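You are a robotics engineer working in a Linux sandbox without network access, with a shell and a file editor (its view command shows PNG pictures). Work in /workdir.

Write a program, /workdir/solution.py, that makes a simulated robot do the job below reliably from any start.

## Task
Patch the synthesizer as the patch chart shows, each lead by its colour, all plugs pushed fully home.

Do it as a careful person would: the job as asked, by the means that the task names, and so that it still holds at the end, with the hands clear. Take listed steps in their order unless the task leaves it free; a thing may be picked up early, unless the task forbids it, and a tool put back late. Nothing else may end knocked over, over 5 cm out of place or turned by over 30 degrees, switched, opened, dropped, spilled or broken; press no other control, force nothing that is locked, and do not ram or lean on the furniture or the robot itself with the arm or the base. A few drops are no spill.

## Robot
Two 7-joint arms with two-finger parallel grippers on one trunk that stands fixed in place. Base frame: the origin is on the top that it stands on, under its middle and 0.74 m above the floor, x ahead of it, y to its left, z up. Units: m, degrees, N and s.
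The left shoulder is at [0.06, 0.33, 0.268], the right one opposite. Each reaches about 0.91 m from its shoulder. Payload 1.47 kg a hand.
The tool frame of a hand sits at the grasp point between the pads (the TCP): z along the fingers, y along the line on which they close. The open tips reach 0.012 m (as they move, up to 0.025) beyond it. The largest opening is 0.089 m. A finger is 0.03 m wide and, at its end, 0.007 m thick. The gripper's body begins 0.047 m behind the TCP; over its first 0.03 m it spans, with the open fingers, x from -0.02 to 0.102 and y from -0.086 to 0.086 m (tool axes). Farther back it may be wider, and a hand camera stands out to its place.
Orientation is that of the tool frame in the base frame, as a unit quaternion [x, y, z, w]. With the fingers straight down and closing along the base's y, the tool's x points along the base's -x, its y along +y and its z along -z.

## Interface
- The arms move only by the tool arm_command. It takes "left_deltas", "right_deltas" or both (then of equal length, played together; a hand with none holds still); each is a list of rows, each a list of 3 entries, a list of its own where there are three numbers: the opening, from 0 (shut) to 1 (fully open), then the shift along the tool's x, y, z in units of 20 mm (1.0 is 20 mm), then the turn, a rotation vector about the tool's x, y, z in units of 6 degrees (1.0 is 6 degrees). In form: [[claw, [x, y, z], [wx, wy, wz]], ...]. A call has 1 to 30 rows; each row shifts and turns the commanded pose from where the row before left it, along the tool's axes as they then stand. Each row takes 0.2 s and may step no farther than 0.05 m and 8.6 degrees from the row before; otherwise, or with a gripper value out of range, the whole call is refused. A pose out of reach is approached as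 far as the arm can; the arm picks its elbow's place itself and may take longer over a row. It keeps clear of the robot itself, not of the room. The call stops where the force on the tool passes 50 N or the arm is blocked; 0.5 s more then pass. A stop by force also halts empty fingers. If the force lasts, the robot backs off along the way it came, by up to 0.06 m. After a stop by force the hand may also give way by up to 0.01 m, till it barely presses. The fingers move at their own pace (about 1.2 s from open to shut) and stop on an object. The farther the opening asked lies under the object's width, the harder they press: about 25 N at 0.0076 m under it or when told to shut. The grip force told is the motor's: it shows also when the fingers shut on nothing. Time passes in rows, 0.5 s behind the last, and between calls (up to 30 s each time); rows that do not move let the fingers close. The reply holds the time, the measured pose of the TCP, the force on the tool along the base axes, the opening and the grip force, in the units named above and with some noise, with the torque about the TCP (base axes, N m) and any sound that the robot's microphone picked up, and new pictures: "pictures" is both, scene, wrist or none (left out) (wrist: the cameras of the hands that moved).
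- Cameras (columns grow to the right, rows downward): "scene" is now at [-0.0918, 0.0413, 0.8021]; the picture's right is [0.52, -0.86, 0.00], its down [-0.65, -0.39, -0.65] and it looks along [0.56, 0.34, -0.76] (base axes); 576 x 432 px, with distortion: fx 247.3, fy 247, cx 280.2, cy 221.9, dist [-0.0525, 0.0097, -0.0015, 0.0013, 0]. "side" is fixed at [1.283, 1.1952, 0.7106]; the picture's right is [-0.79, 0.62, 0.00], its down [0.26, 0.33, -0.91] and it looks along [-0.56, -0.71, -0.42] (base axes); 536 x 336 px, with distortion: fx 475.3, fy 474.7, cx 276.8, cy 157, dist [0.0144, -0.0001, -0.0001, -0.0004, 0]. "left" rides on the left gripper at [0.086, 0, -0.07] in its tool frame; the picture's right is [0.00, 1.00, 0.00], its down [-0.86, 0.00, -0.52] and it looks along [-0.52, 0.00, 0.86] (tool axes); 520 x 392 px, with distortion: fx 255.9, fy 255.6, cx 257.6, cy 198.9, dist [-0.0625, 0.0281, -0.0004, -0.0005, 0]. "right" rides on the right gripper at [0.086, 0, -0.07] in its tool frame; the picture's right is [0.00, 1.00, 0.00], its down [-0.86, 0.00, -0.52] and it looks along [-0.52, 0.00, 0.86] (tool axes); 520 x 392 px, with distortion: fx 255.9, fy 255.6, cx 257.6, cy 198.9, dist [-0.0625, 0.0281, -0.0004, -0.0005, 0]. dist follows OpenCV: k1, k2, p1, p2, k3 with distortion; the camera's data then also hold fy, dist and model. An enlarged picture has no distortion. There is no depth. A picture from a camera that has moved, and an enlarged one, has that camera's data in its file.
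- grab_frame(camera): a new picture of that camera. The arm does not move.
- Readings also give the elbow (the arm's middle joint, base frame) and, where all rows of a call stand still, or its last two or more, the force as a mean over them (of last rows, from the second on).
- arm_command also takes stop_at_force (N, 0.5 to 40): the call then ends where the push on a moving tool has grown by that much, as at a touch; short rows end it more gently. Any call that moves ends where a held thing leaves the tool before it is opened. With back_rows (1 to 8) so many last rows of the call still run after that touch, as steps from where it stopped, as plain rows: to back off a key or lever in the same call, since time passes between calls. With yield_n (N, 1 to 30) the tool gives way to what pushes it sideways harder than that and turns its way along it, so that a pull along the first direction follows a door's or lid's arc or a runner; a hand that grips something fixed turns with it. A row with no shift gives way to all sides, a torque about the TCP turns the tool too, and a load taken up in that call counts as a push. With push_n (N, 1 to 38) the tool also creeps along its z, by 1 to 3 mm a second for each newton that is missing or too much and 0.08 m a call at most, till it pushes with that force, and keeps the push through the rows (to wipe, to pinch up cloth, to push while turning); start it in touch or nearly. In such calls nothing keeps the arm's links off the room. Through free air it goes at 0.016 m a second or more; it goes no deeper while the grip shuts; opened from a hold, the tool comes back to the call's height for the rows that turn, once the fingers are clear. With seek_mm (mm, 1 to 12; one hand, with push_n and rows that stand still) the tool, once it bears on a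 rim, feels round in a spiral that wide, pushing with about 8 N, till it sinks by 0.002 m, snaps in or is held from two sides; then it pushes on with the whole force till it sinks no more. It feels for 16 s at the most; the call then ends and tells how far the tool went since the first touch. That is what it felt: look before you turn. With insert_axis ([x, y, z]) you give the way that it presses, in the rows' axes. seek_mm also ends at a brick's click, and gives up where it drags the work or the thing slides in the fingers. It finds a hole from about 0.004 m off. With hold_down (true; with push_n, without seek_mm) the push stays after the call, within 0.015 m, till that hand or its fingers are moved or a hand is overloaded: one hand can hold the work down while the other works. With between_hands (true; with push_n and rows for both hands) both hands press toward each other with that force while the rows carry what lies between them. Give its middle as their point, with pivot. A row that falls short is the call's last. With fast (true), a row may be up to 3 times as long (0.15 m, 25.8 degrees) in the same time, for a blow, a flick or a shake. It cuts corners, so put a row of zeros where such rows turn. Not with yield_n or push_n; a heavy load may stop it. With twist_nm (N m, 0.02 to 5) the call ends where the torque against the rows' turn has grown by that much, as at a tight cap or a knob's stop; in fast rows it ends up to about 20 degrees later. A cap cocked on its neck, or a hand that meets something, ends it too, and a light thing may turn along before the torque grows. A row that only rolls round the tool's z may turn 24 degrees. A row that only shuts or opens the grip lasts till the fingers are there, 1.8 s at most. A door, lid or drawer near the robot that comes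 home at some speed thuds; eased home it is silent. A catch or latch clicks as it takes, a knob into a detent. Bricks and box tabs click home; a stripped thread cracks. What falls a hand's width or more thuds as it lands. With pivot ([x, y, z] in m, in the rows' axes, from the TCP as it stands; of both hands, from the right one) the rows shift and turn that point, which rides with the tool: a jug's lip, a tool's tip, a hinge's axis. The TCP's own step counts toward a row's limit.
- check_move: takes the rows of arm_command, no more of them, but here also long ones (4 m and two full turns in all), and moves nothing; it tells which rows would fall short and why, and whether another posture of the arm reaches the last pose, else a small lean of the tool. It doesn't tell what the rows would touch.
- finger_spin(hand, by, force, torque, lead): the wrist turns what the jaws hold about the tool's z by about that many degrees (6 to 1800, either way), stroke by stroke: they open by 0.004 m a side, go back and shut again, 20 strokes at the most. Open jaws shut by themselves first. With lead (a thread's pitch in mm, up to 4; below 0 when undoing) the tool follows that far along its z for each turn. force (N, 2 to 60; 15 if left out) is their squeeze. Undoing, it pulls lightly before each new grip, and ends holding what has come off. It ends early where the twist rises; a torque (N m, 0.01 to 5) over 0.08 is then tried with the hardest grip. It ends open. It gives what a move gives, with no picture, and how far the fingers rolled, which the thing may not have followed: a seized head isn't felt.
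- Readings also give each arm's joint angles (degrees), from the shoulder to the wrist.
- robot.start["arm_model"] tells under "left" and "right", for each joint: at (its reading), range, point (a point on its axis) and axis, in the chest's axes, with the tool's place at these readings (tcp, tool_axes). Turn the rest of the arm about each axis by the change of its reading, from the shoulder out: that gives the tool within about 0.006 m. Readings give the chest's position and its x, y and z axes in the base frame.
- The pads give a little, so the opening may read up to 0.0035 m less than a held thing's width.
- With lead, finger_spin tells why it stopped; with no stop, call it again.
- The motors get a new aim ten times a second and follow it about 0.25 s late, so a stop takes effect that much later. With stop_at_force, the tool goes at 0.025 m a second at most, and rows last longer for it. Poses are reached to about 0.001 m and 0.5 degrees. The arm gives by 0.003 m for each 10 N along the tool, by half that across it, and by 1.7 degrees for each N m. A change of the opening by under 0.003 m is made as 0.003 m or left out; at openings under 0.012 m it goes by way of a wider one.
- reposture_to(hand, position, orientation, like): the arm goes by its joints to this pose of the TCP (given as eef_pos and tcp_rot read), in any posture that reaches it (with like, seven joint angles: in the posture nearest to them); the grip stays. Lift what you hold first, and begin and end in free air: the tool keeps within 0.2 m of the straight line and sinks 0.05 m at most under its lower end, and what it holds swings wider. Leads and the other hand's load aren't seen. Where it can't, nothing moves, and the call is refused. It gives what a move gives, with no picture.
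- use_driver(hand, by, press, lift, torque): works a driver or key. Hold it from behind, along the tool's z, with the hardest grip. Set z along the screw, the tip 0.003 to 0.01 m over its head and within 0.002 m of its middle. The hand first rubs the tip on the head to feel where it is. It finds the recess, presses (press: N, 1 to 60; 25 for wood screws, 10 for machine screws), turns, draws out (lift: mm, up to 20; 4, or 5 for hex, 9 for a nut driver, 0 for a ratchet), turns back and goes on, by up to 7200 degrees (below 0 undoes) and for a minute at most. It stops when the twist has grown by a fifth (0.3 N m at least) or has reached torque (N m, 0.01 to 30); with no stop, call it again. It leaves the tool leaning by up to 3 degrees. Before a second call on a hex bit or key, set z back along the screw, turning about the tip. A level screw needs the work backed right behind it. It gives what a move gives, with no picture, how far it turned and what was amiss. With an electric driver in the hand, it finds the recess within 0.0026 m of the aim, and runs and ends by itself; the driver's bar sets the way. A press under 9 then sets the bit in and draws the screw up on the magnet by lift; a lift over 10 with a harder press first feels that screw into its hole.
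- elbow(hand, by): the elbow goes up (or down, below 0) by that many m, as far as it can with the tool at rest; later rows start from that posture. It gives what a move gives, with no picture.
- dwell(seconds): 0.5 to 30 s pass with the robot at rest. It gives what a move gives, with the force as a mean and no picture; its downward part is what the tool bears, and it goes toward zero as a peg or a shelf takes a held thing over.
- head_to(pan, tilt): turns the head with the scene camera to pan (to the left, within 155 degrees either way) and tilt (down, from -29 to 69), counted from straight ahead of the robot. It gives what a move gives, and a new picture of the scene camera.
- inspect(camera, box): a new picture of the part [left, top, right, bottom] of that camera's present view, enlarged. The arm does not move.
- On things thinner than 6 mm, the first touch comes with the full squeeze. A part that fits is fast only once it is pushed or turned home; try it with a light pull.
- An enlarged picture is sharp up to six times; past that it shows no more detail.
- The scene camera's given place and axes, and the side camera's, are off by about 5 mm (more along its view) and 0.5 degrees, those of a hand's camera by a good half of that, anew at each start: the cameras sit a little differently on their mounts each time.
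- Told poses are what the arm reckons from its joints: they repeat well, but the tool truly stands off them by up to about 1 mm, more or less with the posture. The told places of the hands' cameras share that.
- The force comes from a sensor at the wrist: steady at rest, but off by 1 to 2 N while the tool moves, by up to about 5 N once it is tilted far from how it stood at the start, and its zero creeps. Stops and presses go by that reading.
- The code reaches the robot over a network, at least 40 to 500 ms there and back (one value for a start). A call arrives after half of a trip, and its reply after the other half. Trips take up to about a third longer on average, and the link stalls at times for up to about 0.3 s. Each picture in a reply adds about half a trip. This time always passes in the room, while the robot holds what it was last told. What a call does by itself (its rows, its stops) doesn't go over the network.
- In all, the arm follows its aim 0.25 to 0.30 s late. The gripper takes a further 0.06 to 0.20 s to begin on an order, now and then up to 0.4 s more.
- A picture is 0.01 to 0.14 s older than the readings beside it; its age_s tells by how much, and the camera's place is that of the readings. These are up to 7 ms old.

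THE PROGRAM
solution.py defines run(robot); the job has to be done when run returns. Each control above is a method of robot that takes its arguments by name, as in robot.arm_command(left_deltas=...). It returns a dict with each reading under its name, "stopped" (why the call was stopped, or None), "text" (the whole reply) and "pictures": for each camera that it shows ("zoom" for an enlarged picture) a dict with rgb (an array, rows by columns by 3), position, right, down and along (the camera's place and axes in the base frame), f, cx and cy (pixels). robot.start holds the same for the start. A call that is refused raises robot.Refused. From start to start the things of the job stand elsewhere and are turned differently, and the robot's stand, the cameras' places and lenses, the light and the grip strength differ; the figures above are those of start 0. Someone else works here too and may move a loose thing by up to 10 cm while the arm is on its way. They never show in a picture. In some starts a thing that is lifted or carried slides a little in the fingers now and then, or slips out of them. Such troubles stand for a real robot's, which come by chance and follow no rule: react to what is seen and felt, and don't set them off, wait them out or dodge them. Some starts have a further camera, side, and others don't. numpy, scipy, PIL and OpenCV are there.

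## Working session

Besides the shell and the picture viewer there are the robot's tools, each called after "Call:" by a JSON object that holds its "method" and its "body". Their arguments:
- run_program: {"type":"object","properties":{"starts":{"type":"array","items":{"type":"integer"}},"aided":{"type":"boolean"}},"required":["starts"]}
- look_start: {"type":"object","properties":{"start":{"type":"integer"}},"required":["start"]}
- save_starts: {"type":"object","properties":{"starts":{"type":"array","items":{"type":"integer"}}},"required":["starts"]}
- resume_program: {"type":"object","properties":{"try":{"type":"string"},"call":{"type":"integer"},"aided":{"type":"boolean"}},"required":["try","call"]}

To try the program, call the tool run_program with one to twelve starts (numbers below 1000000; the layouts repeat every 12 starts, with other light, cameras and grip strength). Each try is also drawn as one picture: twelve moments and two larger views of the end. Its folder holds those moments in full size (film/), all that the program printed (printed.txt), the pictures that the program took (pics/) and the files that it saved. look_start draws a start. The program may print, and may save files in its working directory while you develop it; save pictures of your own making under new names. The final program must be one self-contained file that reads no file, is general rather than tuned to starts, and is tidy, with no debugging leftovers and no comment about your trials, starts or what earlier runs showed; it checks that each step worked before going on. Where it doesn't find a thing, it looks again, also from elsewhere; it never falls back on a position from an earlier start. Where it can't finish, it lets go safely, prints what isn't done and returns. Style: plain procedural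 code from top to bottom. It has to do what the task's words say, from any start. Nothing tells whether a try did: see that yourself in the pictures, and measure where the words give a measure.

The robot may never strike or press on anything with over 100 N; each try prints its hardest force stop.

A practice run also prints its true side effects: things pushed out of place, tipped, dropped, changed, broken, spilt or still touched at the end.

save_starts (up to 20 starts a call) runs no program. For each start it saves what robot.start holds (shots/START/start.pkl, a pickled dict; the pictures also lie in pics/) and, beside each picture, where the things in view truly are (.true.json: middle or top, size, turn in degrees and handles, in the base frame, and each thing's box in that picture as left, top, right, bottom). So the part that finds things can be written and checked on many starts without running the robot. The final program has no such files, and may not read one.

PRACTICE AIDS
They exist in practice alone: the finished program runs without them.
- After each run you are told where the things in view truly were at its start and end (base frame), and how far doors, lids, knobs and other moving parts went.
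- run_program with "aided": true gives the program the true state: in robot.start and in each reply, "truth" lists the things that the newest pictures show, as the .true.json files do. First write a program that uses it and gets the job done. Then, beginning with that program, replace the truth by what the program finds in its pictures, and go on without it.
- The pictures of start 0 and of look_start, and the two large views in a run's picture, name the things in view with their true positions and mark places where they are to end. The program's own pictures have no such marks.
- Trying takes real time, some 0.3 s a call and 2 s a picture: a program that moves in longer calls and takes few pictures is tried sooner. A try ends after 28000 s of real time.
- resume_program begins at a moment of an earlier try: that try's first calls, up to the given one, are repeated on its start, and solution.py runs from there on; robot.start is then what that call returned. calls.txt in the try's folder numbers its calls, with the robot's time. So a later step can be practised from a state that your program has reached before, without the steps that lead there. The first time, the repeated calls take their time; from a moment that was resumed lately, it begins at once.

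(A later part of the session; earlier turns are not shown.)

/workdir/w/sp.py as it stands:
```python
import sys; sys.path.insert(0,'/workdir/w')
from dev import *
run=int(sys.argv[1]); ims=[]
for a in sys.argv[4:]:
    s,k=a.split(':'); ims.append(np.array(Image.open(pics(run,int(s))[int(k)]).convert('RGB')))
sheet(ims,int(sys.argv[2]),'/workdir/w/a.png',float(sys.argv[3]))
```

```bash
cd /workdir; grep -n -B14 -A12 "finds no way" runs/027_start9665/log.txt | cut -c1-200 | grep -v -E "twist| push " | head -70; echo; grep -n -B14 -A8 "finds no way" runs/027_start16943/log.txt | cut -c1-200 | grep -v -E "twist| push "
```

```text
1186- 913.2    #571 arm R [0.477, 0.1535, 0.0679] [51, 42, -2, 82, 1, 54, 49] F [0.5, -0.1, 0.4] 0.014  
1188- 913.2 HOLE 8 right 0.0 0.0 depth 6.7819 0.0875 [0.0086, 0.1943]
1189- 913.2 route left 0.012 2
1190- 915.0    #572 arm L [0.4203, 0.46, 0.3003] [-127, 39, 125, 121, -31, 84, 8] F [0.2, -0.4, -0.2] 0.0  
1191- 915.0 route left 0.0122 2
1192- 917.5    #573 rep L [0.611, 0.3662, 0.4262] [-126, 30, 126, 127, -53, 17, 37] F [-0.3, -1.6, -0.8] 0.0  
1193- 920.1    #574 rep L [0.485, 0.1428, 0.5138] [-132, 18, 131, 134, -74, -52, 66] F [-0.6, -2.1, -0.9] 0.0  
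1194- 920.1 REFUSED 3
1195- 922.0    #575 rep L [0.4449, 0.1114, 0.4253] [-131, 17, 131, 136, -92, -52, 65] F [-0.7, -1.8, -0.9] 0.0  
1196- 922.0 REFUSED 2
1197- 923.8    #576 rep L [0.4209, 0.1061, 0.3812] [-125, 18, 126, 136, -102, -49, 66] F [-0.8, -1.5, -0.9] 0.0  
1198- 923.8 REFUSED 1
1199- 923.8 REFUSED 0
1200: 923.8 SETBACK the left arm finds no way: it found no way there; nothing moved
1201- 926.2    #577 arm R [0.477, 0.1535, 0.0677] [51, 42, -2, 82, 1, 54, 49] F [0.6, -0.3, 0.1] 0.0216  
1202- 927.6    #578 arm R [0.4771, 0.1539, 0.0719] [51, 42, -2, 82, 1, 55, 49] F [0.9, -0.6, -0.1] 0.0216  ['right hand out of reach, approached as far as the arm can: row 1 (row 1: the arm would meet
1203- 927.6 route left 0.0269 0
1204- 930.1    #579 rep L [0.6105, 0.3602, 0.3996] [-125, 29, 124, 129, -68, 17, 38] F [-0.1, -1.2, -1.4] 0.0  
1205- 932.5    #580 rep L [0.4195, 0.4598, 0.2999] [-127, 39, 125, 122, -31, 84, 8] F [0.2, 0.0, -0.2] 0.0  
1206- 934.2    #581 arm R [0.4768, 0.1537, 0.1703] [50, 36, -2, 76, 1, 67, 49] F [0.1, -0.5, 0.5] 0.0216  
1207- 934.2 route right 0.0525 0
1208- 936.3    #582 rep R [0.5443, -0.1866, 0.3551] [45, 0, -23, 99, -13, 75, 28] F [0.5, -0.8, -0.1] 0.0216  
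1209- 939.0    #583 rep R [0.4209, -0.4593, 0.3007] [47, -34, -51, 122, -27, 81, 4] F [0.5, -0.7, -0.1] 0.0216  
1210- 939.0 route left 0.0171 0
1211- 941.9    #584 rep L [0.4959, 0.1539, 0.1547] [-117, -6, 138, 123, 5, 51, 16] F [-0.2, -0.3, -0.3] 0.0  
1212- 944.2    #585 arm L [0.4962, 0.1528, 0.1548] [-117, -6, 139, 123, 5, 51, 16] F [-0.3, -0.2, -0.4] 0.0267  
--
1299-1026.1    #633 arm R [0.4753, 0.1539, 0.0682] [50, 42, -1, 82, 1, 54, 49] F [1.6, -1.4, -0.2] 0.014  
1301-1026.1 HOLE 8 right 0.0 0.0 depth 8.1979 0.6239 [0.3284, 0.0595]
1302-1026.1 route left 0.0116 2
1303-1027.8    #634 arm L [0.42, 0.4599, 0.2998] [-130, 37, 126, 122, -29, 83, 6] F [0.2, 0.1, -0.3] 0.0  
1304-1027.8 route left 0.0117 2
1305-1030.3    #635 rep L [0.6104, 0.3772, 0.4228] [-131, 28, 128, 128, -49, 16, 34] F [-0.1, -1.4, -1.2] 0.0  
1306-1032.8    #636 rep L [0.4951, 0.1567, 0.5127] [-133, 18, 131, 133, -74, -51, 66] F [-0.7, -1.9, -1.1] 0.0  
1307-1032.8 REFUSED 3
1308-1034.7    #637 rep L [0.4526, 0.1201, 0.4244] [-133, 16, 131, 136, -91, -51, 66] F [-0.6, -2.1, -0.7] 0.0  
1309-1034.7 REFUSED 2
1310-1036.6    #638 rep L [0.4289, 0.1132, 0.3807] [-126, 17, 126, 137, -101, -49, 66] F [0.0, -1.5, -0.5] 0.0  
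1311-1036.6 REFUSED 1
1312-1036.6 REFUSED 0
1313:1036.6 SETBACK the left arm finds no way: it found no way there; nothing moved
1314-1038.9    #639 arm R [0.4753, 0.1538, 0.0681] [50, 42, -1, 82, 1, 54, 50] F [1.5, -0.3, -0.2] 0.0205  
1315-1040.0    #640 arm R [0.4757, 0.1537, 0.0723] [50, 42, -1, 82, 1, 55, 50] F [0.9, -0.1, 0.0] 0.0205  ['right hand out of reach, approached as far as the arm can: row 1 (row 1: the arm would meet 
1316-1040.0 route left 0.0308 0
1317-1042.6    #641 rep L [0.61, 0.3657, 0.397] [-125, 29, 124, 129, -68, 18, 38] F [-0.1, -1.2, -0.9] 0.0  
1318-1045.0    #642 rep L [0.4201, 0.4598, 0.3] [-127, 39, 125, 122, -31, 84, 9] F [0.4, -0.1, -0.1] 0.0  
1319-1046.7    #643 arm R [0.4754, 0.153, 0.1703] [50, 35, -1, 77, 1, 67, 50] F [1.0, -0.2, 0.1] 0.0205  
1320-1046.7 route right 0.053 0
1321-1049.4    #644 rep R [0.5438, -0.1827, 0.3539] [44, 0, -21, 99, -13, 75, 28] F [1.0, -0.1, 0.3] 0.0205  
1322-1051.2    #645 rep R [0.4199, -0.4588, 0.2988] [47, -35, -51, 122, -26, 81, 4] F [1.0, -0.3, -0.5] 0.0205  
1323-1051.2 route left 0.0171 0
1324-1053.3    #646 rep L [0.4967, 0.1524, 0.155] [-119, -7, 140, 123, 5, 52, 16] F [0.0, -0.6, -0.5] 0.0  
1325-1055.2    #647 arm L [0.4963, 0.1525, 0.1551] [-119, -6, 140, 123, 5, 51, 16] F [0.0, -0.6, -0.5] 0.0267  

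2216-1452.3    #1078 arm L [0.4514, -0.1698, 0.0688] [50, 41, 2, 83, -2, 54, 44] F [1.4, 0.9, 0.2] 0.014  ['stops so far: 1, the hardest at 88 N']
2218-1452.3 HOLE 2 left -0.0 0.0 depth 7.7175 0.4733 [0.0731, -0.0893]
2219-1452.3 route right 0.0129 17
2220-1453.5    #1079 arm R [0.4196, -0.4599, 0.3003] [51, -38, -53, 122, -30, 83, 8] F [0.2, -0.6, -0.7] 0.0  ['stops so far: 1, the hardest at 88 N']
2221-1453.5 route right 0.0128 17
2222-1455.7    #1080 rep R [0.584, -0.4271, 0.39] [48, -35, -55, 132, -57, 20, 15] F [-0.1, -0.7, -1.0] 0.0  ['stops so far: 1, the hardest at 88 N']
2223-1458.3    #1081 rep R [0.4802, -0.2378, 0.4681] [16, -18, -34, 141, -79, -59, 27] F [0.3, -0.5, -1.1] 0.0  ['stops so far: 1, the hardest at 88 N']
2224-1458.3 REFUSED 3
2225-1459.8    #1082 rep R [0.4294, -0.1727, 0.3913] [21, -19, -33, 143, -96, -55, 41] F [-0.3, -0.8, -0.8] 0.0  ['stops so far: 1, the hardest at 88 N']
2226-1459.8 REFUSED 2
2227-1459.8 REFUSED 1
2228-1459.8 REFUSED 0
2229:1459.8 SETBACK the right arm finds no way: it found no way there; nothing moved
2230-1461.6    #1083 arm L [0.4516, -0.1698, 0.0687] [50, 41, 2, 83, -2, 54, 44] F [0.5, -0.7, -0.2] 0.0204  ['stops so far: 1, the hardest at 88 N']
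2231-1463.0    #1084 arm L [0.4516, -0.1696, 0.0841] [50, 40, 2, 83, -2, 55, 44] F [0.8, -0.3, -0.1] 0.0204  ['left hand out of reach, approached as far as the arm can: row 3 (row 3: the arm would mee
2232-1463.0 route right 0.054 0
2233-1465.3    #1085 rep R [0.5879, -0.4063, 0.4133] [33, -27, -42, 133, -60, 12, 22] F [0.2, -0.4, -0.7] 0.0  ['stops so far: 1, the hardest at 88 N']
2234-1467.6    #1086 rep R [0.42, -0.4599, 0.2998] [46, -35, -51, 122, -27, 81, 4] F [0.2, -0.1, -0.5] 0.0  ['stops so far: 1, the hardest at 88 N']
2235-1469.0    #1087 arm L [0.4511, -0.1701, 0.1693] [50, 35, 2, 77, -2, 67, 44] F [0.4, -0.1, -0.7] 0.0204  ['stops so far: 1, the hardest at 88 N']
2236-1469.0 route left 0.0581 0
2237-1470.8    #1088 rep L [0.5399, 0.1755, 0.3551] [45, -1, -20, 100, -15, 74, 25] F [1.1, -0.1, -0.4] 0.0204  ['stops so far: 1, the hardest at 88 N']
```

```bash
cd /workdir; grep -nE "^ *(61[89]|62[0-4])[ .:]" runs/027_start16943/calls.txt | cut -c1-400; head -3 runs/027_start16943/calls.txt | cut -c1-200; ls runs/027_start16943/film runs/027_start16943 | head -60; sed -n 1345,1385p runs/027_start16943/log.txt | cut -c1-200 | sed "s/\['stops so.*//"; python3 w/sp.py 027 3 1.1 16943:115 16943:117 16943:118 16943:119 16943:120 16943:122
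```

```text
618:618 837.3 s arm_command
619:619 838.3 s arm_command
620:620 839.3 s arm_command
621:621 840.2 s arm_command
622:622 841.7 s arm_command
623:623 843.5 s arm_command
624:624 844.8 s arm_command
1 1.9 s reposture_to
2 3.8 s reposture_to
3 5.7 s reposture_to
runs/027_start16943:
calls.txt
film
film.png
log.txt
pics
printed.txt
solution.py
state_1028.pkl
state_1096.pkl
state_1177.pkl
state_122.pkl
state_208.pkl
state_28.pkl
state_298.pkl
state_376.pkl
state_478.pkl
state_562.pkl
state_675.pkl
state_765.pkl
state_848.pkl
state_942.pkl
truth.txt

runs/027_start16943/film:
00_0s.png
01_67s.png
02_122s.png
03_237s.png
04_438s.png
05_575s.png
06_755s.png
07_924s.png
08_1211s.png
09_1480s.png
10_1596s.png
11_1733s.png
 873.8 route right 0.0157 0
 875.7    #644 rep R [0.3966, -0.1547, 0.2968] [32, -29, -14, 137, 16, 61, -43] F [0.4, -0.8, -0.3] 0.0  
 877.6    #645 rep R [0.3143, -0.0116, 0.194] [20, -23, 21, 151, 58, 40, -91] F [0.6, -1.0, -0.4] 0.0  
 878.8    #646 arm R [0.3143, -0.0109, 0.1341] [23, -13, 22, 153, 70, 30, -104] F [0.2, -0.2, -0.1] 0.0  
 880.6    #647 arm R [0.314, -0.0112, 0.1168] [24, -9, 22, 153, 75, 27, -109] F [0.2, -0.7, -0.6] 0.0 stopped in row 4 (right hand): the force on the tool changed by as much as was asked; the commande
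 880.6 SETBACK the bracing hand has met something
 881.8    #648 arm L [0.486, 0.0381, 0.0712] [49, 21, -15, 117, 8, 41, 27] F [0.9, 0.3, 0.3] 0.0212  
 883.4    #649 arm L [0.4861, 0.0378, 0.1011] [49, 18, -15, 116, 6, 45, 28] F [1.0, -0.1, -0.1] 0.0212  
 884.3    #650 arm R [0.3063, -0.0112, 0.1167] [25, -11, 22, 154, 75, 27, -109] F [0.1, -1.0, -0.6] 0.0  
 885.5    #651 arm R [0.3069, -0.0113, 0.1904] [22, -24, 21, 153, 60, 38, -91] F [0.0, -0.8, -0.6] 0.0  
 886.7    #652 arm L [0.4857, 0.0382, 0.1708] [49, 12, -16, 112, 4, 55, 30] F [0.9, 0.1, 0.0] 0.0212  
 886.7 route left 0.0652 0
 889.3    #653 rep L [0.4204, 0.4583, 0.3007] [46, -34, -51, 122, -26, 81, 5] F [0.8, -0.2, 0.3] 0.0212  
 889.3 route right 0.065 0
 891.4    #654 rep R [0.3888, -0.1482, 0.3004] [35, -30, -15, 138, 15, 60, -42] F [0.5, -0.9, -0.3] 0.0  
 894.1    #655 rep R [0.4196, -0.4595, 0.2996] [46, -34, -51, 122, -26, 81, 4] F [0.7, -0.9, -0.2] 0.0  
 894.1 route left 0.0169 0
 896.9    #656 rep L [0.5125, 0.0397, 0.1552] [48, 17, -17, 107, 6, 55, 28] F [0.6, 0.0, 0.2] 0.0212  
 898.9    #657 arm L [0.5122, 0.0382, 0.1546] [48, 17, -17, 107, 6, 55, 28] F [0.6, 0.0, 0.4] 0.0272  
 898.9    #658 grab_frame left pic 120
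 898.9 panel [0.4491, -0.2342, 0.0001, -1.4532] [(10, -0.5, -6.8), (12, 0.1, 0.0)]
 898.9    #659 inspect left pic 121
 898.9 SEAT 8 [-4.6587, 11.6244, -0.0008] 0.963
 901.1    #660 arm L [0.5123, 0.0383, 0.1548] [48, 17, -17, 107, 6, 55, 28] F [0.6, 0.0, 0.3] 0.0212  
 903.3    #661 arm L [0.4884, 0.0376, 0.0932] [48, 19, -15, 115, 7, 45, 27] F [0.9, -0.3, 0.2] 0.0212  
 904.2    #662 arm L [0.4892, 0.0366, 0.0932] [48, 20, -15, 115, 7, 45, 27] F [0.7, 0.1, 0.1] 0.0212  
 906.5    #663 arm L [0.488, 0.0367, 0.0679] [48, 22, -14, 116, 8, 41, 27] F [0.8, -0.2, 0.4] 0.0212  
 908.1    #664 arm L [0.4888, 0.0359, 0.0698] [48, 22, -14, 116, 8, 41, 27] F [1.1, -1.3, 3.1] 0.0  
 908.1 SETBACK the yellow plug is not in the fingers
 909.4    #665 arm L [0.488, 0.037, 0.0678] [48, 22, -14, 116, 7, 41, 27] F [0.7, 0.0, 0.0] 0.0208  
 911.0    #666 arm L [0.4874, 0.0366, 0.0981] [49, 19, -15, 115, 6, 45, 28] F [1.1, -0.1, -0.1] 0.0208  
 912.2    #667 arm L [0.4875, 0.0368, 0.1696] [49, 12, -15, 111, 3, 56, 30] F [0.8, -0.2, 0.1] 0.0208  
 912.2 route left 0.0653 0
 914.9    #668 rep L [0.4211, 0.4593, 0.2998] [47, -34, -52, 122, -26, 81, 4] F [0.9, -0.3, 0.3] 0.0208  
 914.9 route left 0.0169 0
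 916.9    #669 rep L [0.5191, 0.0346, 0.1539] [48, 19, -17, 105, 7, 56, 26] F [0.4, -0.6, 0.1] 0.0208  
 918.9    #670 arm L [0.5186, 0.0356, 0.1546] [48, 19, -17, 105, 7, 56, 26] F [0.7, -0.2, 0.2] 0.0268  
 918.9    #671 grab_frame left pic 122
 918.9 panel [0.4018, -0.2301, 0.0, -8.0925] [(10, -0.0, -0.0), (12, 0.1, 0.0), (13, -0.0, 0.0)]
 918.9    #672 inspect left pic 123
 918.9 SEAT 8 [0.5033, 19.0355, -0.0018] 0.4815
```

View /workdir/w/a.png

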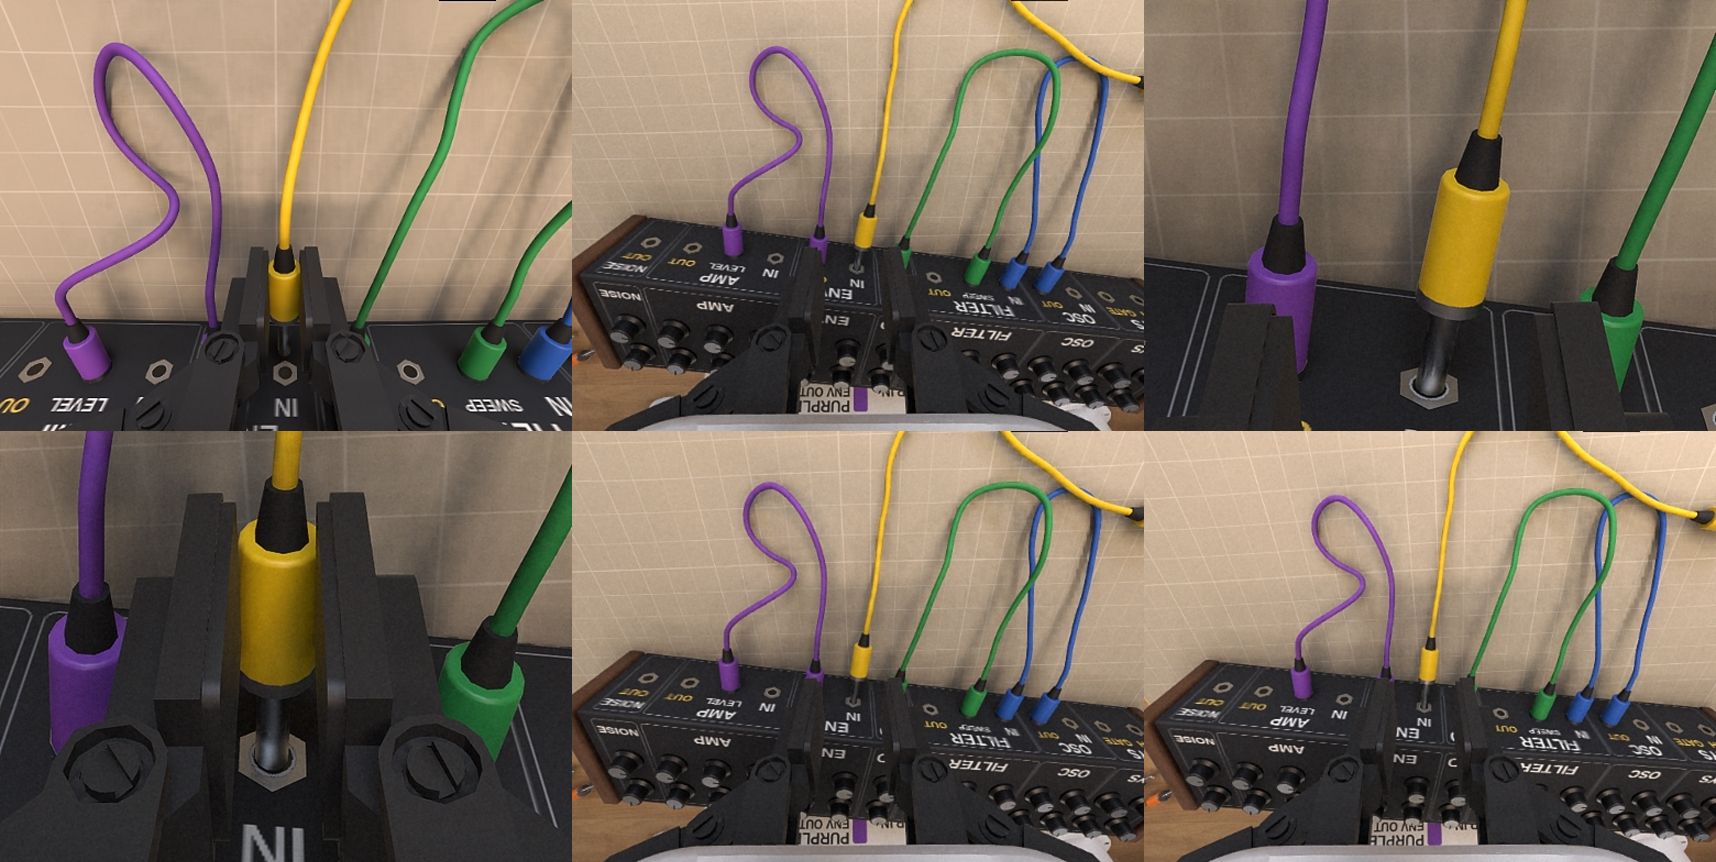

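```bash
cd /workdir; cat > solution.py <<'E'
import numpy as np
from scipy.spatial.transform import Rotation
def show(tag, r):
    print(tag, r["time"], "L", r["left_eef_pos"], r["left_contact_force"], r["left_grip_width"], "R", r["right_eef_pos"], r["right_contact_force"], r["right_wrist_torque"], r.get("stopped"), [l for l in r.get("text", "").split("\n") if "sound" in l or "hear" in l])
def run(robot):
    r = robot.start
    show("start", r)
    robot.grab_frame(camera="right")
    r = robot.dwell(seconds=3)
    show("dwell", r)
    robot.grab_frame(camera="right")
    for k in range(3):
        RL = Rotation.from_quat(r["left_tcp_rot"]).as_matrix()
        RR = Rotation.from_quat(r["right_tcp_rot"]).as_matrix()
        r = robot.arm_command(left_deltas=[[0.0, [float(v) for v in np.array([0.0005, 0, 0]) @ RL / 0.02], [0, 0, 0]]],
                              right_deltas=[[0.0, [float(v) for v in np.array([-0.002, 0.0002, 0]) @ RR / 0.02], [0, 0, 0]]])
        show("nudge", r)
        if r["stopped"]:
            break
    robot.grab_frame(camera="right")
E
sed -n 1303,1316p runs/027_start16943/log.txt | cut -c1-420
```

```text
 837.3 BRACE 0.272 [0.2917, -0.1231, 0.0942] [-1.4, -0.1, 0.2]
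 837.3 twist [0.0002, -0.021, 0.0087] 0.3683
 838.3    #619 arm L [0.3236, 0.06, 0.0942] [25, -9, 12, 157, 76, 29, -118] F [-1.0, -0.3, 0.2] 0.0  
 838.3 push 9.8604 0.3042 [-0.1165, 0.3813] [0.5, 0.7] 0.3008 [-0.3495, -0.1129, -0.0937]
 838.3 twist [-0.0, 0.0044, 0.0127] 0.2595
 839.3    #620 arm L [0.3236, 0.06, 0.0941] [25, -9, 12, 157, 76, 29, -118] F [-0.9, -0.1, 0.3] 0.0  
 839.3 push 11.3224 1.5059 [-0.2038, 0.7813] [0.7, 0.6] 0.1991 [-0.4646, 0.0011, -0.0956]
 839.3 twist [-0.0002, 0.0228, 0.0106] 0.3118
 840.2    #621 arm L [0.3236, 0.06, 0.0941] [25, -9, 12, 157, 75, 29, -118] F [-3.3, 0.2, 1.2] 0.0  
 840.2 push 12.2842 3.2126 [-0.2954, 0.9813] [1.5, -0.2] 2.5965 [-0.4669, 0.1157, 0.019]
 840.2 twist [-0.0002, 0.0226, 0.0351] 0.5107
 841.7    #622 arm L [0.3177, 0.0655, 0.0903] [25, -10, 12, 158, 75, 30, -118] F [-13.9, 14.9, 3.5] 0.0016 stopped in row 1 (left hand): the force on the tool passed its limit at 88 N (the readings are from after the stop); the commanded pose is now the measured one ['stops so far: 1, the hardest at 88 N', 'stopped in row 1 (left hand): the force on the tool passed its limit at 88 N (the readings are from after the s
 841.7 push 16.2703 -5.0438 [-4.1631, -3.5187] [-5.2, -1.7] 13.0718 [-1.1652, -0.3454, 0.81]
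 841.7 SETBACK the plug has caught or slipped while it went in
```

Call:
{"method": "resume_program", "body": {"try": "027_start16943", "call": 621, "aided": true}}

```text
start 16943: the program ran to its end; ended at 848 s after 7 calls; force stops 0; side effects: synth yellow lead b is still touched; synth case is still touched; picture: runs/028_start16943/film.png
truly, at the start (base frame, m): red patch lead middle [0.451, 0.545, 0.003]; red patch plug middle [0.467, 0.434, 0.007], turned -29.0 degrees; red patch plug middle [0.431, 0.435, 0.007], turned -172.0 degrees; yellow patch lead middle [0.612, -0.136, 0.015]; yellow patch plug middle [0.63, -0.247, 0.019], turned -8.0 degrees; yellow patch plug middle [0.594, -0.247, 0.019], turned -169.0 degrees; blue patch lead middle [0.613, 0.184, 0.015]; blue patch plug middle [0.631, 0.073, 0.019], turned -15.0 degrees; blue patch plug middle [0.595, 0.073, 0.019], turned -146.0 degrees; green patch lead middle [0.538, 0.184, 0.015]; green patch plug middle [0.556, 0.073, 0.019], turned -14.0 degrees; green patch plug middle [0.52, 0.073, 0.019], turned -161.0 degrees; orange patch lead middle [0.204, 0.523, 0.003]; orange patch plug middle [0.272, 0.433, 0.007], turned 19.0 degrees; orange patch plug middle [0.241, 0.416, 0.007], turned -140.0 degrees; purple patch lead middle [0.537, -0.136, 0.015]
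truly, at the end (base frame, m): red patch lead middle [0.451, 0.545, 0.003]; red patch plug middle [0.467, 0.434, 0.007], turned -29.0 degrees; red patch plug middle [0.431, 0.435, 0.007], turned -172.0 degrees; yellow patch lead middle [0.595, -0.032, 0.024]; yellow patch plug middle [0.575, -0.191, 0.019], turned 129.0 degrees; yellow patch plug middle [0.468, 0.041, 0.049], turned -42.0 degrees; blue patch lead middle [0.559, -0.107, 0.029]; blue patch plug middle [0.451, -0.129, 0.048], turned 105.0 degrees; blue patch plug middle [0.451, -0.095, 0.048], turned 92.0 degrees; green patch lead middle [0.557, -0.042, 0.04]; green patch plug middle [0.451, -0.061, 0.048], turned -90.0 degrees; green patch plug middle [0.451, 0.007, 0.048], turned -90.0 degrees; orange patch lead middle [0.204, 0.523, 0.003]; orange patch plug middle [0.272, 0.433, 0.007], turned 19.0 degrees; orange patch plug middle [0.241, 0.416, 0.007], turned -140.0 degrees; purple patch lead middle [0.543, 0.097, 0.037]
start 840.2 L [0.3236, 0.0598, 0.0941] [-3.3, 0.2, 1.2] 0.0 R [0.4853, 0.0415, 0.0687] [3.3, 0.4, -0.7] [0.06, -0.04, -0.03] None []
dwell 844.3 L [0.3236, 0.0598, 0.094] [-3.1, 0.2, 1.4] 0.0 R [0.4852, 0.0414, 0.0687] [3.5, 0.3, -0.6] [0.05, -0.01, -0.03] None []
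nudge 845.6 L [0.3236, 0.0598, 0.0941] [-5.9, 0.8, 2.8] 0.0 R [0.4845, 0.0412, 0.0686] [6.2, 0.0, -1.6] [0.08, -0.07, -0.03] None []
nudge 846.5 L [0.3236, 0.0598, 0.0941] [-5.7, 0.6, 2.8] 0.0 R [0.4838, 0.0413, 0.0689] [9.4, 0.6, -2.9] [0.13, -0.15, -0.06] None []
nudge 847.5 L [0.3236, 0.0598, 0.0941] [-8.0, 1.1, 3.9] 0.0 R [0.4828, 0.0412, 0.069] [10.4, 1.4, -3.5] [0.09, -0.16, -0.1] None []
```

```bash
cd /workdir; sed -n 1314p runs/027_start16943/log.txt | cut -c380-900; cat > solution.py <<'E'
import numpy as np
from scipy.spatial.transform import Rotation
def show(tag, r):
    print(tag, r["time"], "L", r["left_eef_pos"], r["left_contact_force"], r["left_grip_width"], "R", r["right_eef_pos"], r["right_contact_force"], r["right_wrist_torque"], r.get("stopped"))
def run(robot):
    r = robot.start
    show("start", r)
    out = np.array([np.cos(np.radians(0.4848)), np.sin(np.radians(0.4848)), 0])
    twist = np.array([-0.0002, 0.0226, 0.0351])
    load = np.array([3.2, 1.5, -0.2])
    arm = np.array([0.0423, 0.0003, 0.021])
    for k in range(3):
        RL = Rotation.from_quat(r["left_tcp_rot"]).as_matrix()
        RR = Rotation.from_quat(r["right_tcp_rot"]).as_matrix()
        shift = 0.00014 * load + np.cross(np.radians(2.5 * twist), arm)
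        shift = shift - (shift @ out + 0.002) * out
        r = robot.arm_command(left_deltas=[[0.0, [float(v) for v in 0.000485 * out @ RL / 0.02], [0, 0, 0]]],
                              right_deltas=[[0.0, [float(v) for v in shift @ RR / 0.02], [float(v) for v in 2.5 * twist @ RR / 6]]])
        show("nudge", r)
        if r["stopped"]:
            break
E
```

```text
t 88 N (the readings are from after the stop); the commanded pose is now the measured one']
```

Call:
{"method": "resume_program", "body": {"try": "027_start16943", "call": 621, "aided": true}}

```text
start 16943: the program ran to its end; ended at 842 s after 1 calls; force stops 1, the hardest at 88 N; side effects: synth yellow lead b is still touched; synth case is still touched; picture: runs/029_start16943/film.png
truly, at the start (base frame, m): red patch lead middle [0.451, 0.545, 0.003]; red patch plug middle [0.467, 0.434, 0.007], turned -29.0 degrees; red patch plug middle [0.431, 0.435, 0.007], turned -172.0 degrees; yellow patch lead middle [0.612, -0.136, 0.015]; yellow patch plug middle [0.63, -0.247, 0.019], turned -8.0 degrees; yellow patch plug middle [0.594, -0.247, 0.019], turned -169.0 degrees; blue patch lead middle [0.613, 0.184, 0.015]; blue patch plug middle [0.631, 0.073, 0.019], turned -15.0 degrees; blue patch plug middle [0.595, 0.073, 0.019], turned -146.0 degrees; green patch lead middle [0.538, 0.184, 0.015]; green patch plug middle [0.556, 0.073, 0.019], turned -14.0 degrees; green patch plug middle [0.52, 0.073, 0.019], turned -161.0 degrees; orange patch lead middle [0.204, 0.523, 0.003]; orange patch plug middle [0.272, 0.433, 0.007], turned 19.0 degrees; orange patch plug middle [0.241, 0.416, 0.007], turned -140.0 degrees; purple patch lead middle [0.537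, -0.136, 0.015]
truly, at the end (base frame, m): red patch lead middle [0.451, 0.545, 0.003]; red patch plug middle [0.467, 0.434, 0.007], turned -29.0 degrees; red patch plug middle [0.431, 0.435, 0.007], turned -172.0 degrees; yellow patch lead middle [0.592, -0.03, 0.022]; yellow patch plug middle [0.579, -0.187, 0.019], turned 22.0 degrees; yellow patch plug middle [0.464, 0.038, 0.048], turned 86.0 degrees; blue patch lead middle [0.529, -0.117, 0.03]; blue patch plug middle [0.418, -0.129, 0.048], turned 106.0 degrees; blue patch plug middle [0.423, -0.096, 0.048], turned 83.0 degrees; green patch lead middle [0.54, -0.051, 0.038]; green patch plug middle [0.428, -0.062, 0.048], turned -102.0 degrees; green patch plug middle [0.439, 0.005, 0.048], turned -98.0 degrees; orange patch lead middle [0.204, 0.523, 0.003]; orange patch plug middle [0.272, 0.433, 0.007], turned 19.0 degrees; orange patch plug middle [0.241, 0.416, 0.007], turned -140.0 degrees; purple patch lead middle [0.546, 0.089, 0.035]
start 840.2 L [0.3236, 0.0598, 0.0941] [-3.3, 0.2, 1.2] 0.0 R [0.4853, 0.0415, 0.0687] [3.3, 0.4, -0.7] [0.06, -0.04, -0.03] None
nudge 841.7 L [0.3176, 0.0657, 0.0902] [-13.9, 14.9, 3.5] 0.0016 R [0.4812, 0.0376, 0.0641] [-4.9, -6.3, -2.2] [-0.1, 0.06, -0.46] stopped in row 1 (left hand): the force on the tool passed its limit at 88 N (the readings are from after the stop); the commanded pose is now the measured one
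```

```bash
cd /workdir; cp solution.py w/jolt.py; sed -i 's/twist = np.array(\[-0.0002, 0.0226, 0.0351\])/twist = np.zeros(3)/' solution.py; grep -n "twist =" solution.py
```

```text
9:    twist = np.zeros(3)
```

Call:
{"method": "resume_program", "body": {"try": "027_start16943", "call": 621, "aided": true}}

```text
start 16943: the program ran to its end; ended at 843 s after 3 calls; force stops 0; side effects: synth yellow lead b is still touched; synth case is still touched; picture: runs/030_start16943/film.png
truly, at the start (base frame, m): red patch lead middle [0.451, 0.545, 0.003]; red patch plug middle [0.467, 0.434, 0.007], turned -29.0 degrees; red patch plug middle [0.431, 0.435, 0.007], turned -172.0 degrees; yellow patch lead middle [0.612, -0.136, 0.015]; yellow patch plug middle [0.63, -0.247, 0.019], turned -8.0 degrees; yellow patch plug middle [0.594, -0.247, 0.019], turned -169.0 degrees; blue patch lead middle [0.613, 0.184, 0.015]; blue patch plug middle [0.631, 0.073, 0.019], turned -15.0 degrees; blue patch plug middle [0.595, 0.073, 0.019], turned -146.0 degrees; green patch lead middle [0.538, 0.184, 0.015]; green patch plug middle [0.556, 0.073, 0.019], turned -14.0 degrees; green patch plug middle [0.52, 0.073, 0.019], turned -161.0 degrees; orange patch lead middle [0.204, 0.523, 0.003]; orange patch plug middle [0.272, 0.433, 0.007], turned 19.0 degrees; orange patch plug middle [0.241, 0.416, 0.007], turned -140.0 degrees; purple patch lead middle [0.537, -0.136, 0.015]
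truly, at the end (base frame, m): red patch lead middle [0.451, 0.545, 0.003]; red patch plug middle [0.467, 0.434, 0.007], turned -29.0 degrees; red patch plug middle [0.431, 0.435, 0.007], turned -172.0 degrees; yellow patch lead middle [0.595, -0.032, 0.024]; yellow patch plug middle [0.575, -0.191, 0.019], turned 130.0 degrees; yellow patch plug middle [0.468, 0.041, 0.049], turned -45.0 degrees; blue patch lead middle [0.559, -0.107, 0.029]; blue patch plug middle [0.451, -0.129, 0.048], turned 105.0 degrees; blue patch plug middle [0.451, -0.095, 0.048], turned 92.0 degrees; green patch lead middle [0.557, -0.042, 0.04]; green patch plug middle [0.451, -0.061, 0.048], turned -90.0 degrees; green patch plug middle [0.451, 0.007, 0.048], turned -90.0 degrees; orange patch lead middle [0.204, 0.523, 0.003]; orange patch plug middle [0.272, 0.433, 0.007], turned 19.0 degrees; orange patch plug middle [0.241, 0.416, 0.007], turned -140.0 degrees; purple patch lead middle [0.543, 0.097, 0.037]
start 840.2 L [0.3236, 0.0598, 0.0941] [-3.3, 0.2, 1.2] 0.0 R [0.4853, 0.0415, 0.0687] [3.3, 0.4, -0.7] [0.06, -0.04, -0.03] None
nudge 841.2 L [0.3236, 0.0598, 0.0941] [-5.7, 0.8, 2.8] 0.0 R [0.4848, 0.0414, 0.0686] [6.0, 0.3, -1.3] [0.04, -0.12, -0.03] None
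nudge 842.1 L [0.3236, 0.0598, 0.0941] [-5.5, 0.7, 2.6] 0.0 R [0.4839, 0.0412, 0.0688] [8.4, 0.7, -2.6] [0.1, -0.26, -0.06] None
nudge 843.1 L [0.3236, 0.0598, 0.0941] [-8.0, 1.2, 4.0] 0.0 R [0.4825, 0.0412, 0.0688] [9.6, 1.1, -3.7] [0.11, -0.21, -0.08] None
```

```bash
cd /workdir; cp w/jolt.py solution.py; sed -i 's/twist = np.array(\[-0.0002, 0.0226, 0.0351\])/twist = 2.0 * np.array([-0.0002, 0.0226, 0.0351])/' solution.py; grep -n "twist =" solution.py
```

```text
9:    twist = 2.0 * np.array([-0.0002, 0.0226, 0.0351])
```

Call:
{"method": "resume_program", "body": {"try": "027_start16943", "call": 621, "aided": true}}

```text
start 16943: the program ran to its end; ended at 843 s after 3 calls; force stops 0; side effects: synth yellow lead b is still touched; synth case is still touched; picture: runs/031_start16943/film.png
truly, at the start (base frame, m): red patch lead middle [0.451, 0.545, 0.003]; red patch plug middle [0.467, 0.434, 0.007], turned -29.0 degrees; red patch plug middle [0.431, 0.435, 0.007], turned -172.0 degrees; yellow patch lead middle [0.612, -0.136, 0.015]; yellow patch plug middle [0.63, -0.247, 0.019], turned -8.0 degrees; yellow patch plug middle [0.594, -0.247, 0.019], turned -169.0 degrees; blue patch lead middle [0.613, 0.184, 0.015]; blue patch plug middle [0.631, 0.073, 0.019], turned -15.0 degrees; blue patch plug middle [0.595, 0.073, 0.019], turned -146.0 degrees; green patch lead middle [0.538, 0.184, 0.015]; green patch plug middle [0.556, 0.073, 0.019], turned -14.0 degrees; green patch plug middle [0.52, 0.073, 0.019], turned -161.0 degrees; orange patch lead middle [0.204, 0.523, 0.003]; orange patch plug middle [0.272, 0.433, 0.007], turned 19.0 degrees; orange patch plug middle [0.241, 0.416, 0.007], turned -140.0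 degrees; purple patch lead middle [0.537, -0.136, 0.015]
truly, at the end (base frame, m): red patch lead middle [0.451, 0.545, 0.003]; red patch plug middle [0.467, 0.434, 0.007], turned -29.0 degrees; red patch plug middle [0.431, 0.435, 0.007], turned -172.0 degrees; yellow patch lead middle [0.593, -0.032, 0.024]; yellow patch plug middle [0.575, -0.191, 0.019], turned 131.0 degrees; yellow patch plug middle [0.466, 0.041, 0.049], turned -51.0 degrees; blue patch lead middle [0.559, -0.107, 0.029]; blue patch plug middle [0.451, -0.129, 0.048], turned 105.0 degrees; blue patch plug middle [0.451, -0.095, 0.048], turned 92.0 degrees; green patch lead middle [0.557, -0.042, 0.04]; green patch plug middle [0.451, -0.061, 0.048], turned -90.0 degrees; green patch plug middle [0.451, 0.007, 0.048], turned -90.0 degrees; orange patch lead middle [0.204, 0.523, 0.003]; orange patch plug middle [0.272, 0.433, 0.007], turned 19.0 degrees; orange patch plug middle [0.241, 0.416, 0.007], turned -140.0 degrees; purple patch lead middle [0.543, 0.097, 0.037]
start 840.2 L [0.3236, 0.0598, 0.0941] [-3.3, 0.2, 1.2] 0.0 R [0.4853, 0.0415, 0.0687] [3.3, 0.4, -0.7] [0.06, -0.04, -0.03] None
nudge 841.2 L [0.3236, 0.0598, 0.0941] [-5.7, 0.8, 2.8] 0.0 R [0.4847, 0.0417, 0.0684] [5.9, 0.3, -1.5] [0.08, -0.13, -0.05] None
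nudge 842.1 L [0.3236, 0.0598, 0.0941] [-5.7, 0.9, 2.9] 0.0 R [0.4828, 0.0415, 0.0686] [7.1, 0.3, -2.2] [0.11, -0.2, -0.07] None
nudge 843.1 L [0.3236, 0.0598, 0.0941] [-7.9, 1.1, 3.8] 0.0 R [0.481, 0.0417, 0.0686] [7.5, 0.3, -2.5] [0.15, -0.17, -0.08] None
```

```bash
cd /workdir; cp w/jolt.py solution.py; sed -i 's/twist = np.array(\[-0.0002, 0.0226, 0.0351\])/twist = 0.7 * np.array([-0.0002, 0.0226, 0.0351])/' solution.py; grep -n "twist =" solution.py
```

```text
9:    twist = 0.7 * np.array([-0.0002, 0.0226, 0.0351])
```

Call:
{"method": "resume_program", "body": {"try": "027_start16943", "call": 621, "aided": true}}

```text
start 16943: the program ran to its end; ended at 843 s after 3 calls; force stops 0; side effects: synth yellow lead b is still touched; synth case is still touched; picture: runs/032_start16943/film.png
truly, at the start (base frame, m): red patch lead middle [0.451, 0.545, 0.003]; red patch plug middle [0.467, 0.434, 0.007], turned -29.0 degrees; red patch plug middle [0.431, 0.435, 0.007], turned -172.0 degrees; yellow patch lead middle [0.612, -0.136, 0.015]; yellow patch plug middle [0.63, -0.247, 0.019], turned -8.0 degrees; yellow patch plug middle [0.594, -0.247, 0.019], turned -169.0 degrees; blue patch lead middle [0.613, 0.184, 0.015]; blue patch plug middle [0.631, 0.073, 0.019], turned -15.0 degrees; blue patch plug middle [0.595, 0.073, 0.019], turned -146.0 degrees; green patch lead middle [0.538, 0.184, 0.015]; green patch plug middle [0.556, 0.073, 0.019], turned -14.0 degrees; green patch plug middle [0.52, 0.073, 0.019], turned -161.0 degrees; orange patch lead middle [0.204, 0.523, 0.003]; orange patch plug middle [0.272, 0.433, 0.007], turned 19.0 degrees; orange patch plug middle [0.241, 0.416, 0.007], turned -140.0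 degrees; purple patch lead middle [0.537, -0.136, 0.015]
truly, at the end (base frame, m): red patch lead middle [0.451, 0.545, 0.003]; red patch plug middle [0.467, 0.434, 0.007], turned -29.0 degrees; red patch plug middle [0.431, 0.435, 0.007], turned -172.0 degrees; yellow patch lead middle [0.594, -0.032, 0.024]; yellow patch plug middle [0.575, -0.191, 0.019], turned 131.0 degrees; yellow patch plug middle [0.467, 0.041, 0.049], turned -45.0 degrees; blue patch lead middle [0.559, -0.107, 0.029]; blue patch plug middle [0.451, -0.129, 0.048], turned 105.0 degrees; blue patch plug middle [0.451, -0.095, 0.048], turned 92.0 degrees; green patch lead middle [0.557, -0.042, 0.04]; green patch plug middle [0.451, -0.061, 0.048], turned -90.0 degrees; green patch plug middle [0.451, 0.007, 0.048], turned -90.0 degrees; orange patch lead middle [0.204, 0.523, 0.003]; orange patch plug middle [0.272, 0.433, 0.007], turned 19.0 degrees; orange patch plug middle [0.241, 0.416, 0.007], turned -140.0 degrees; purple patch lead middle [0.543, 0.097, 0.037]
start 840.2 L [0.3236, 0.0598, 0.0941] [-3.3, 0.2, 1.2] 0.0 R [0.4853, 0.0415, 0.0687] [3.3, 0.4, -0.7] [0.06, -0.04, -0.03] None
nudge 841.2 L [0.3236, 0.0598, 0.0941] [-5.7, 0.7, 2.7] 0.0 R [0.4848, 0.0414, 0.0688] [6.1, 0.2, -1.3] [0.04, -0.11, -0.02] None
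nudge 842.1 L [0.3236, 0.0598, 0.0941] [-5.5, 0.7, 2.6] 0.0 R [0.4839, 0.0414, 0.0688] [8.3, 1.1, -2.8] [0.1, -0.27, -0.07] None
nudge 843.1 L [0.3236, 0.0598, 0.0941] [-7.8, 1.0, 3.6] 0.0 R [0.4823, 0.0412, 0.0688] [8.9, 1.0, -3.1] [0.1, -0.18, -0.07] None
```

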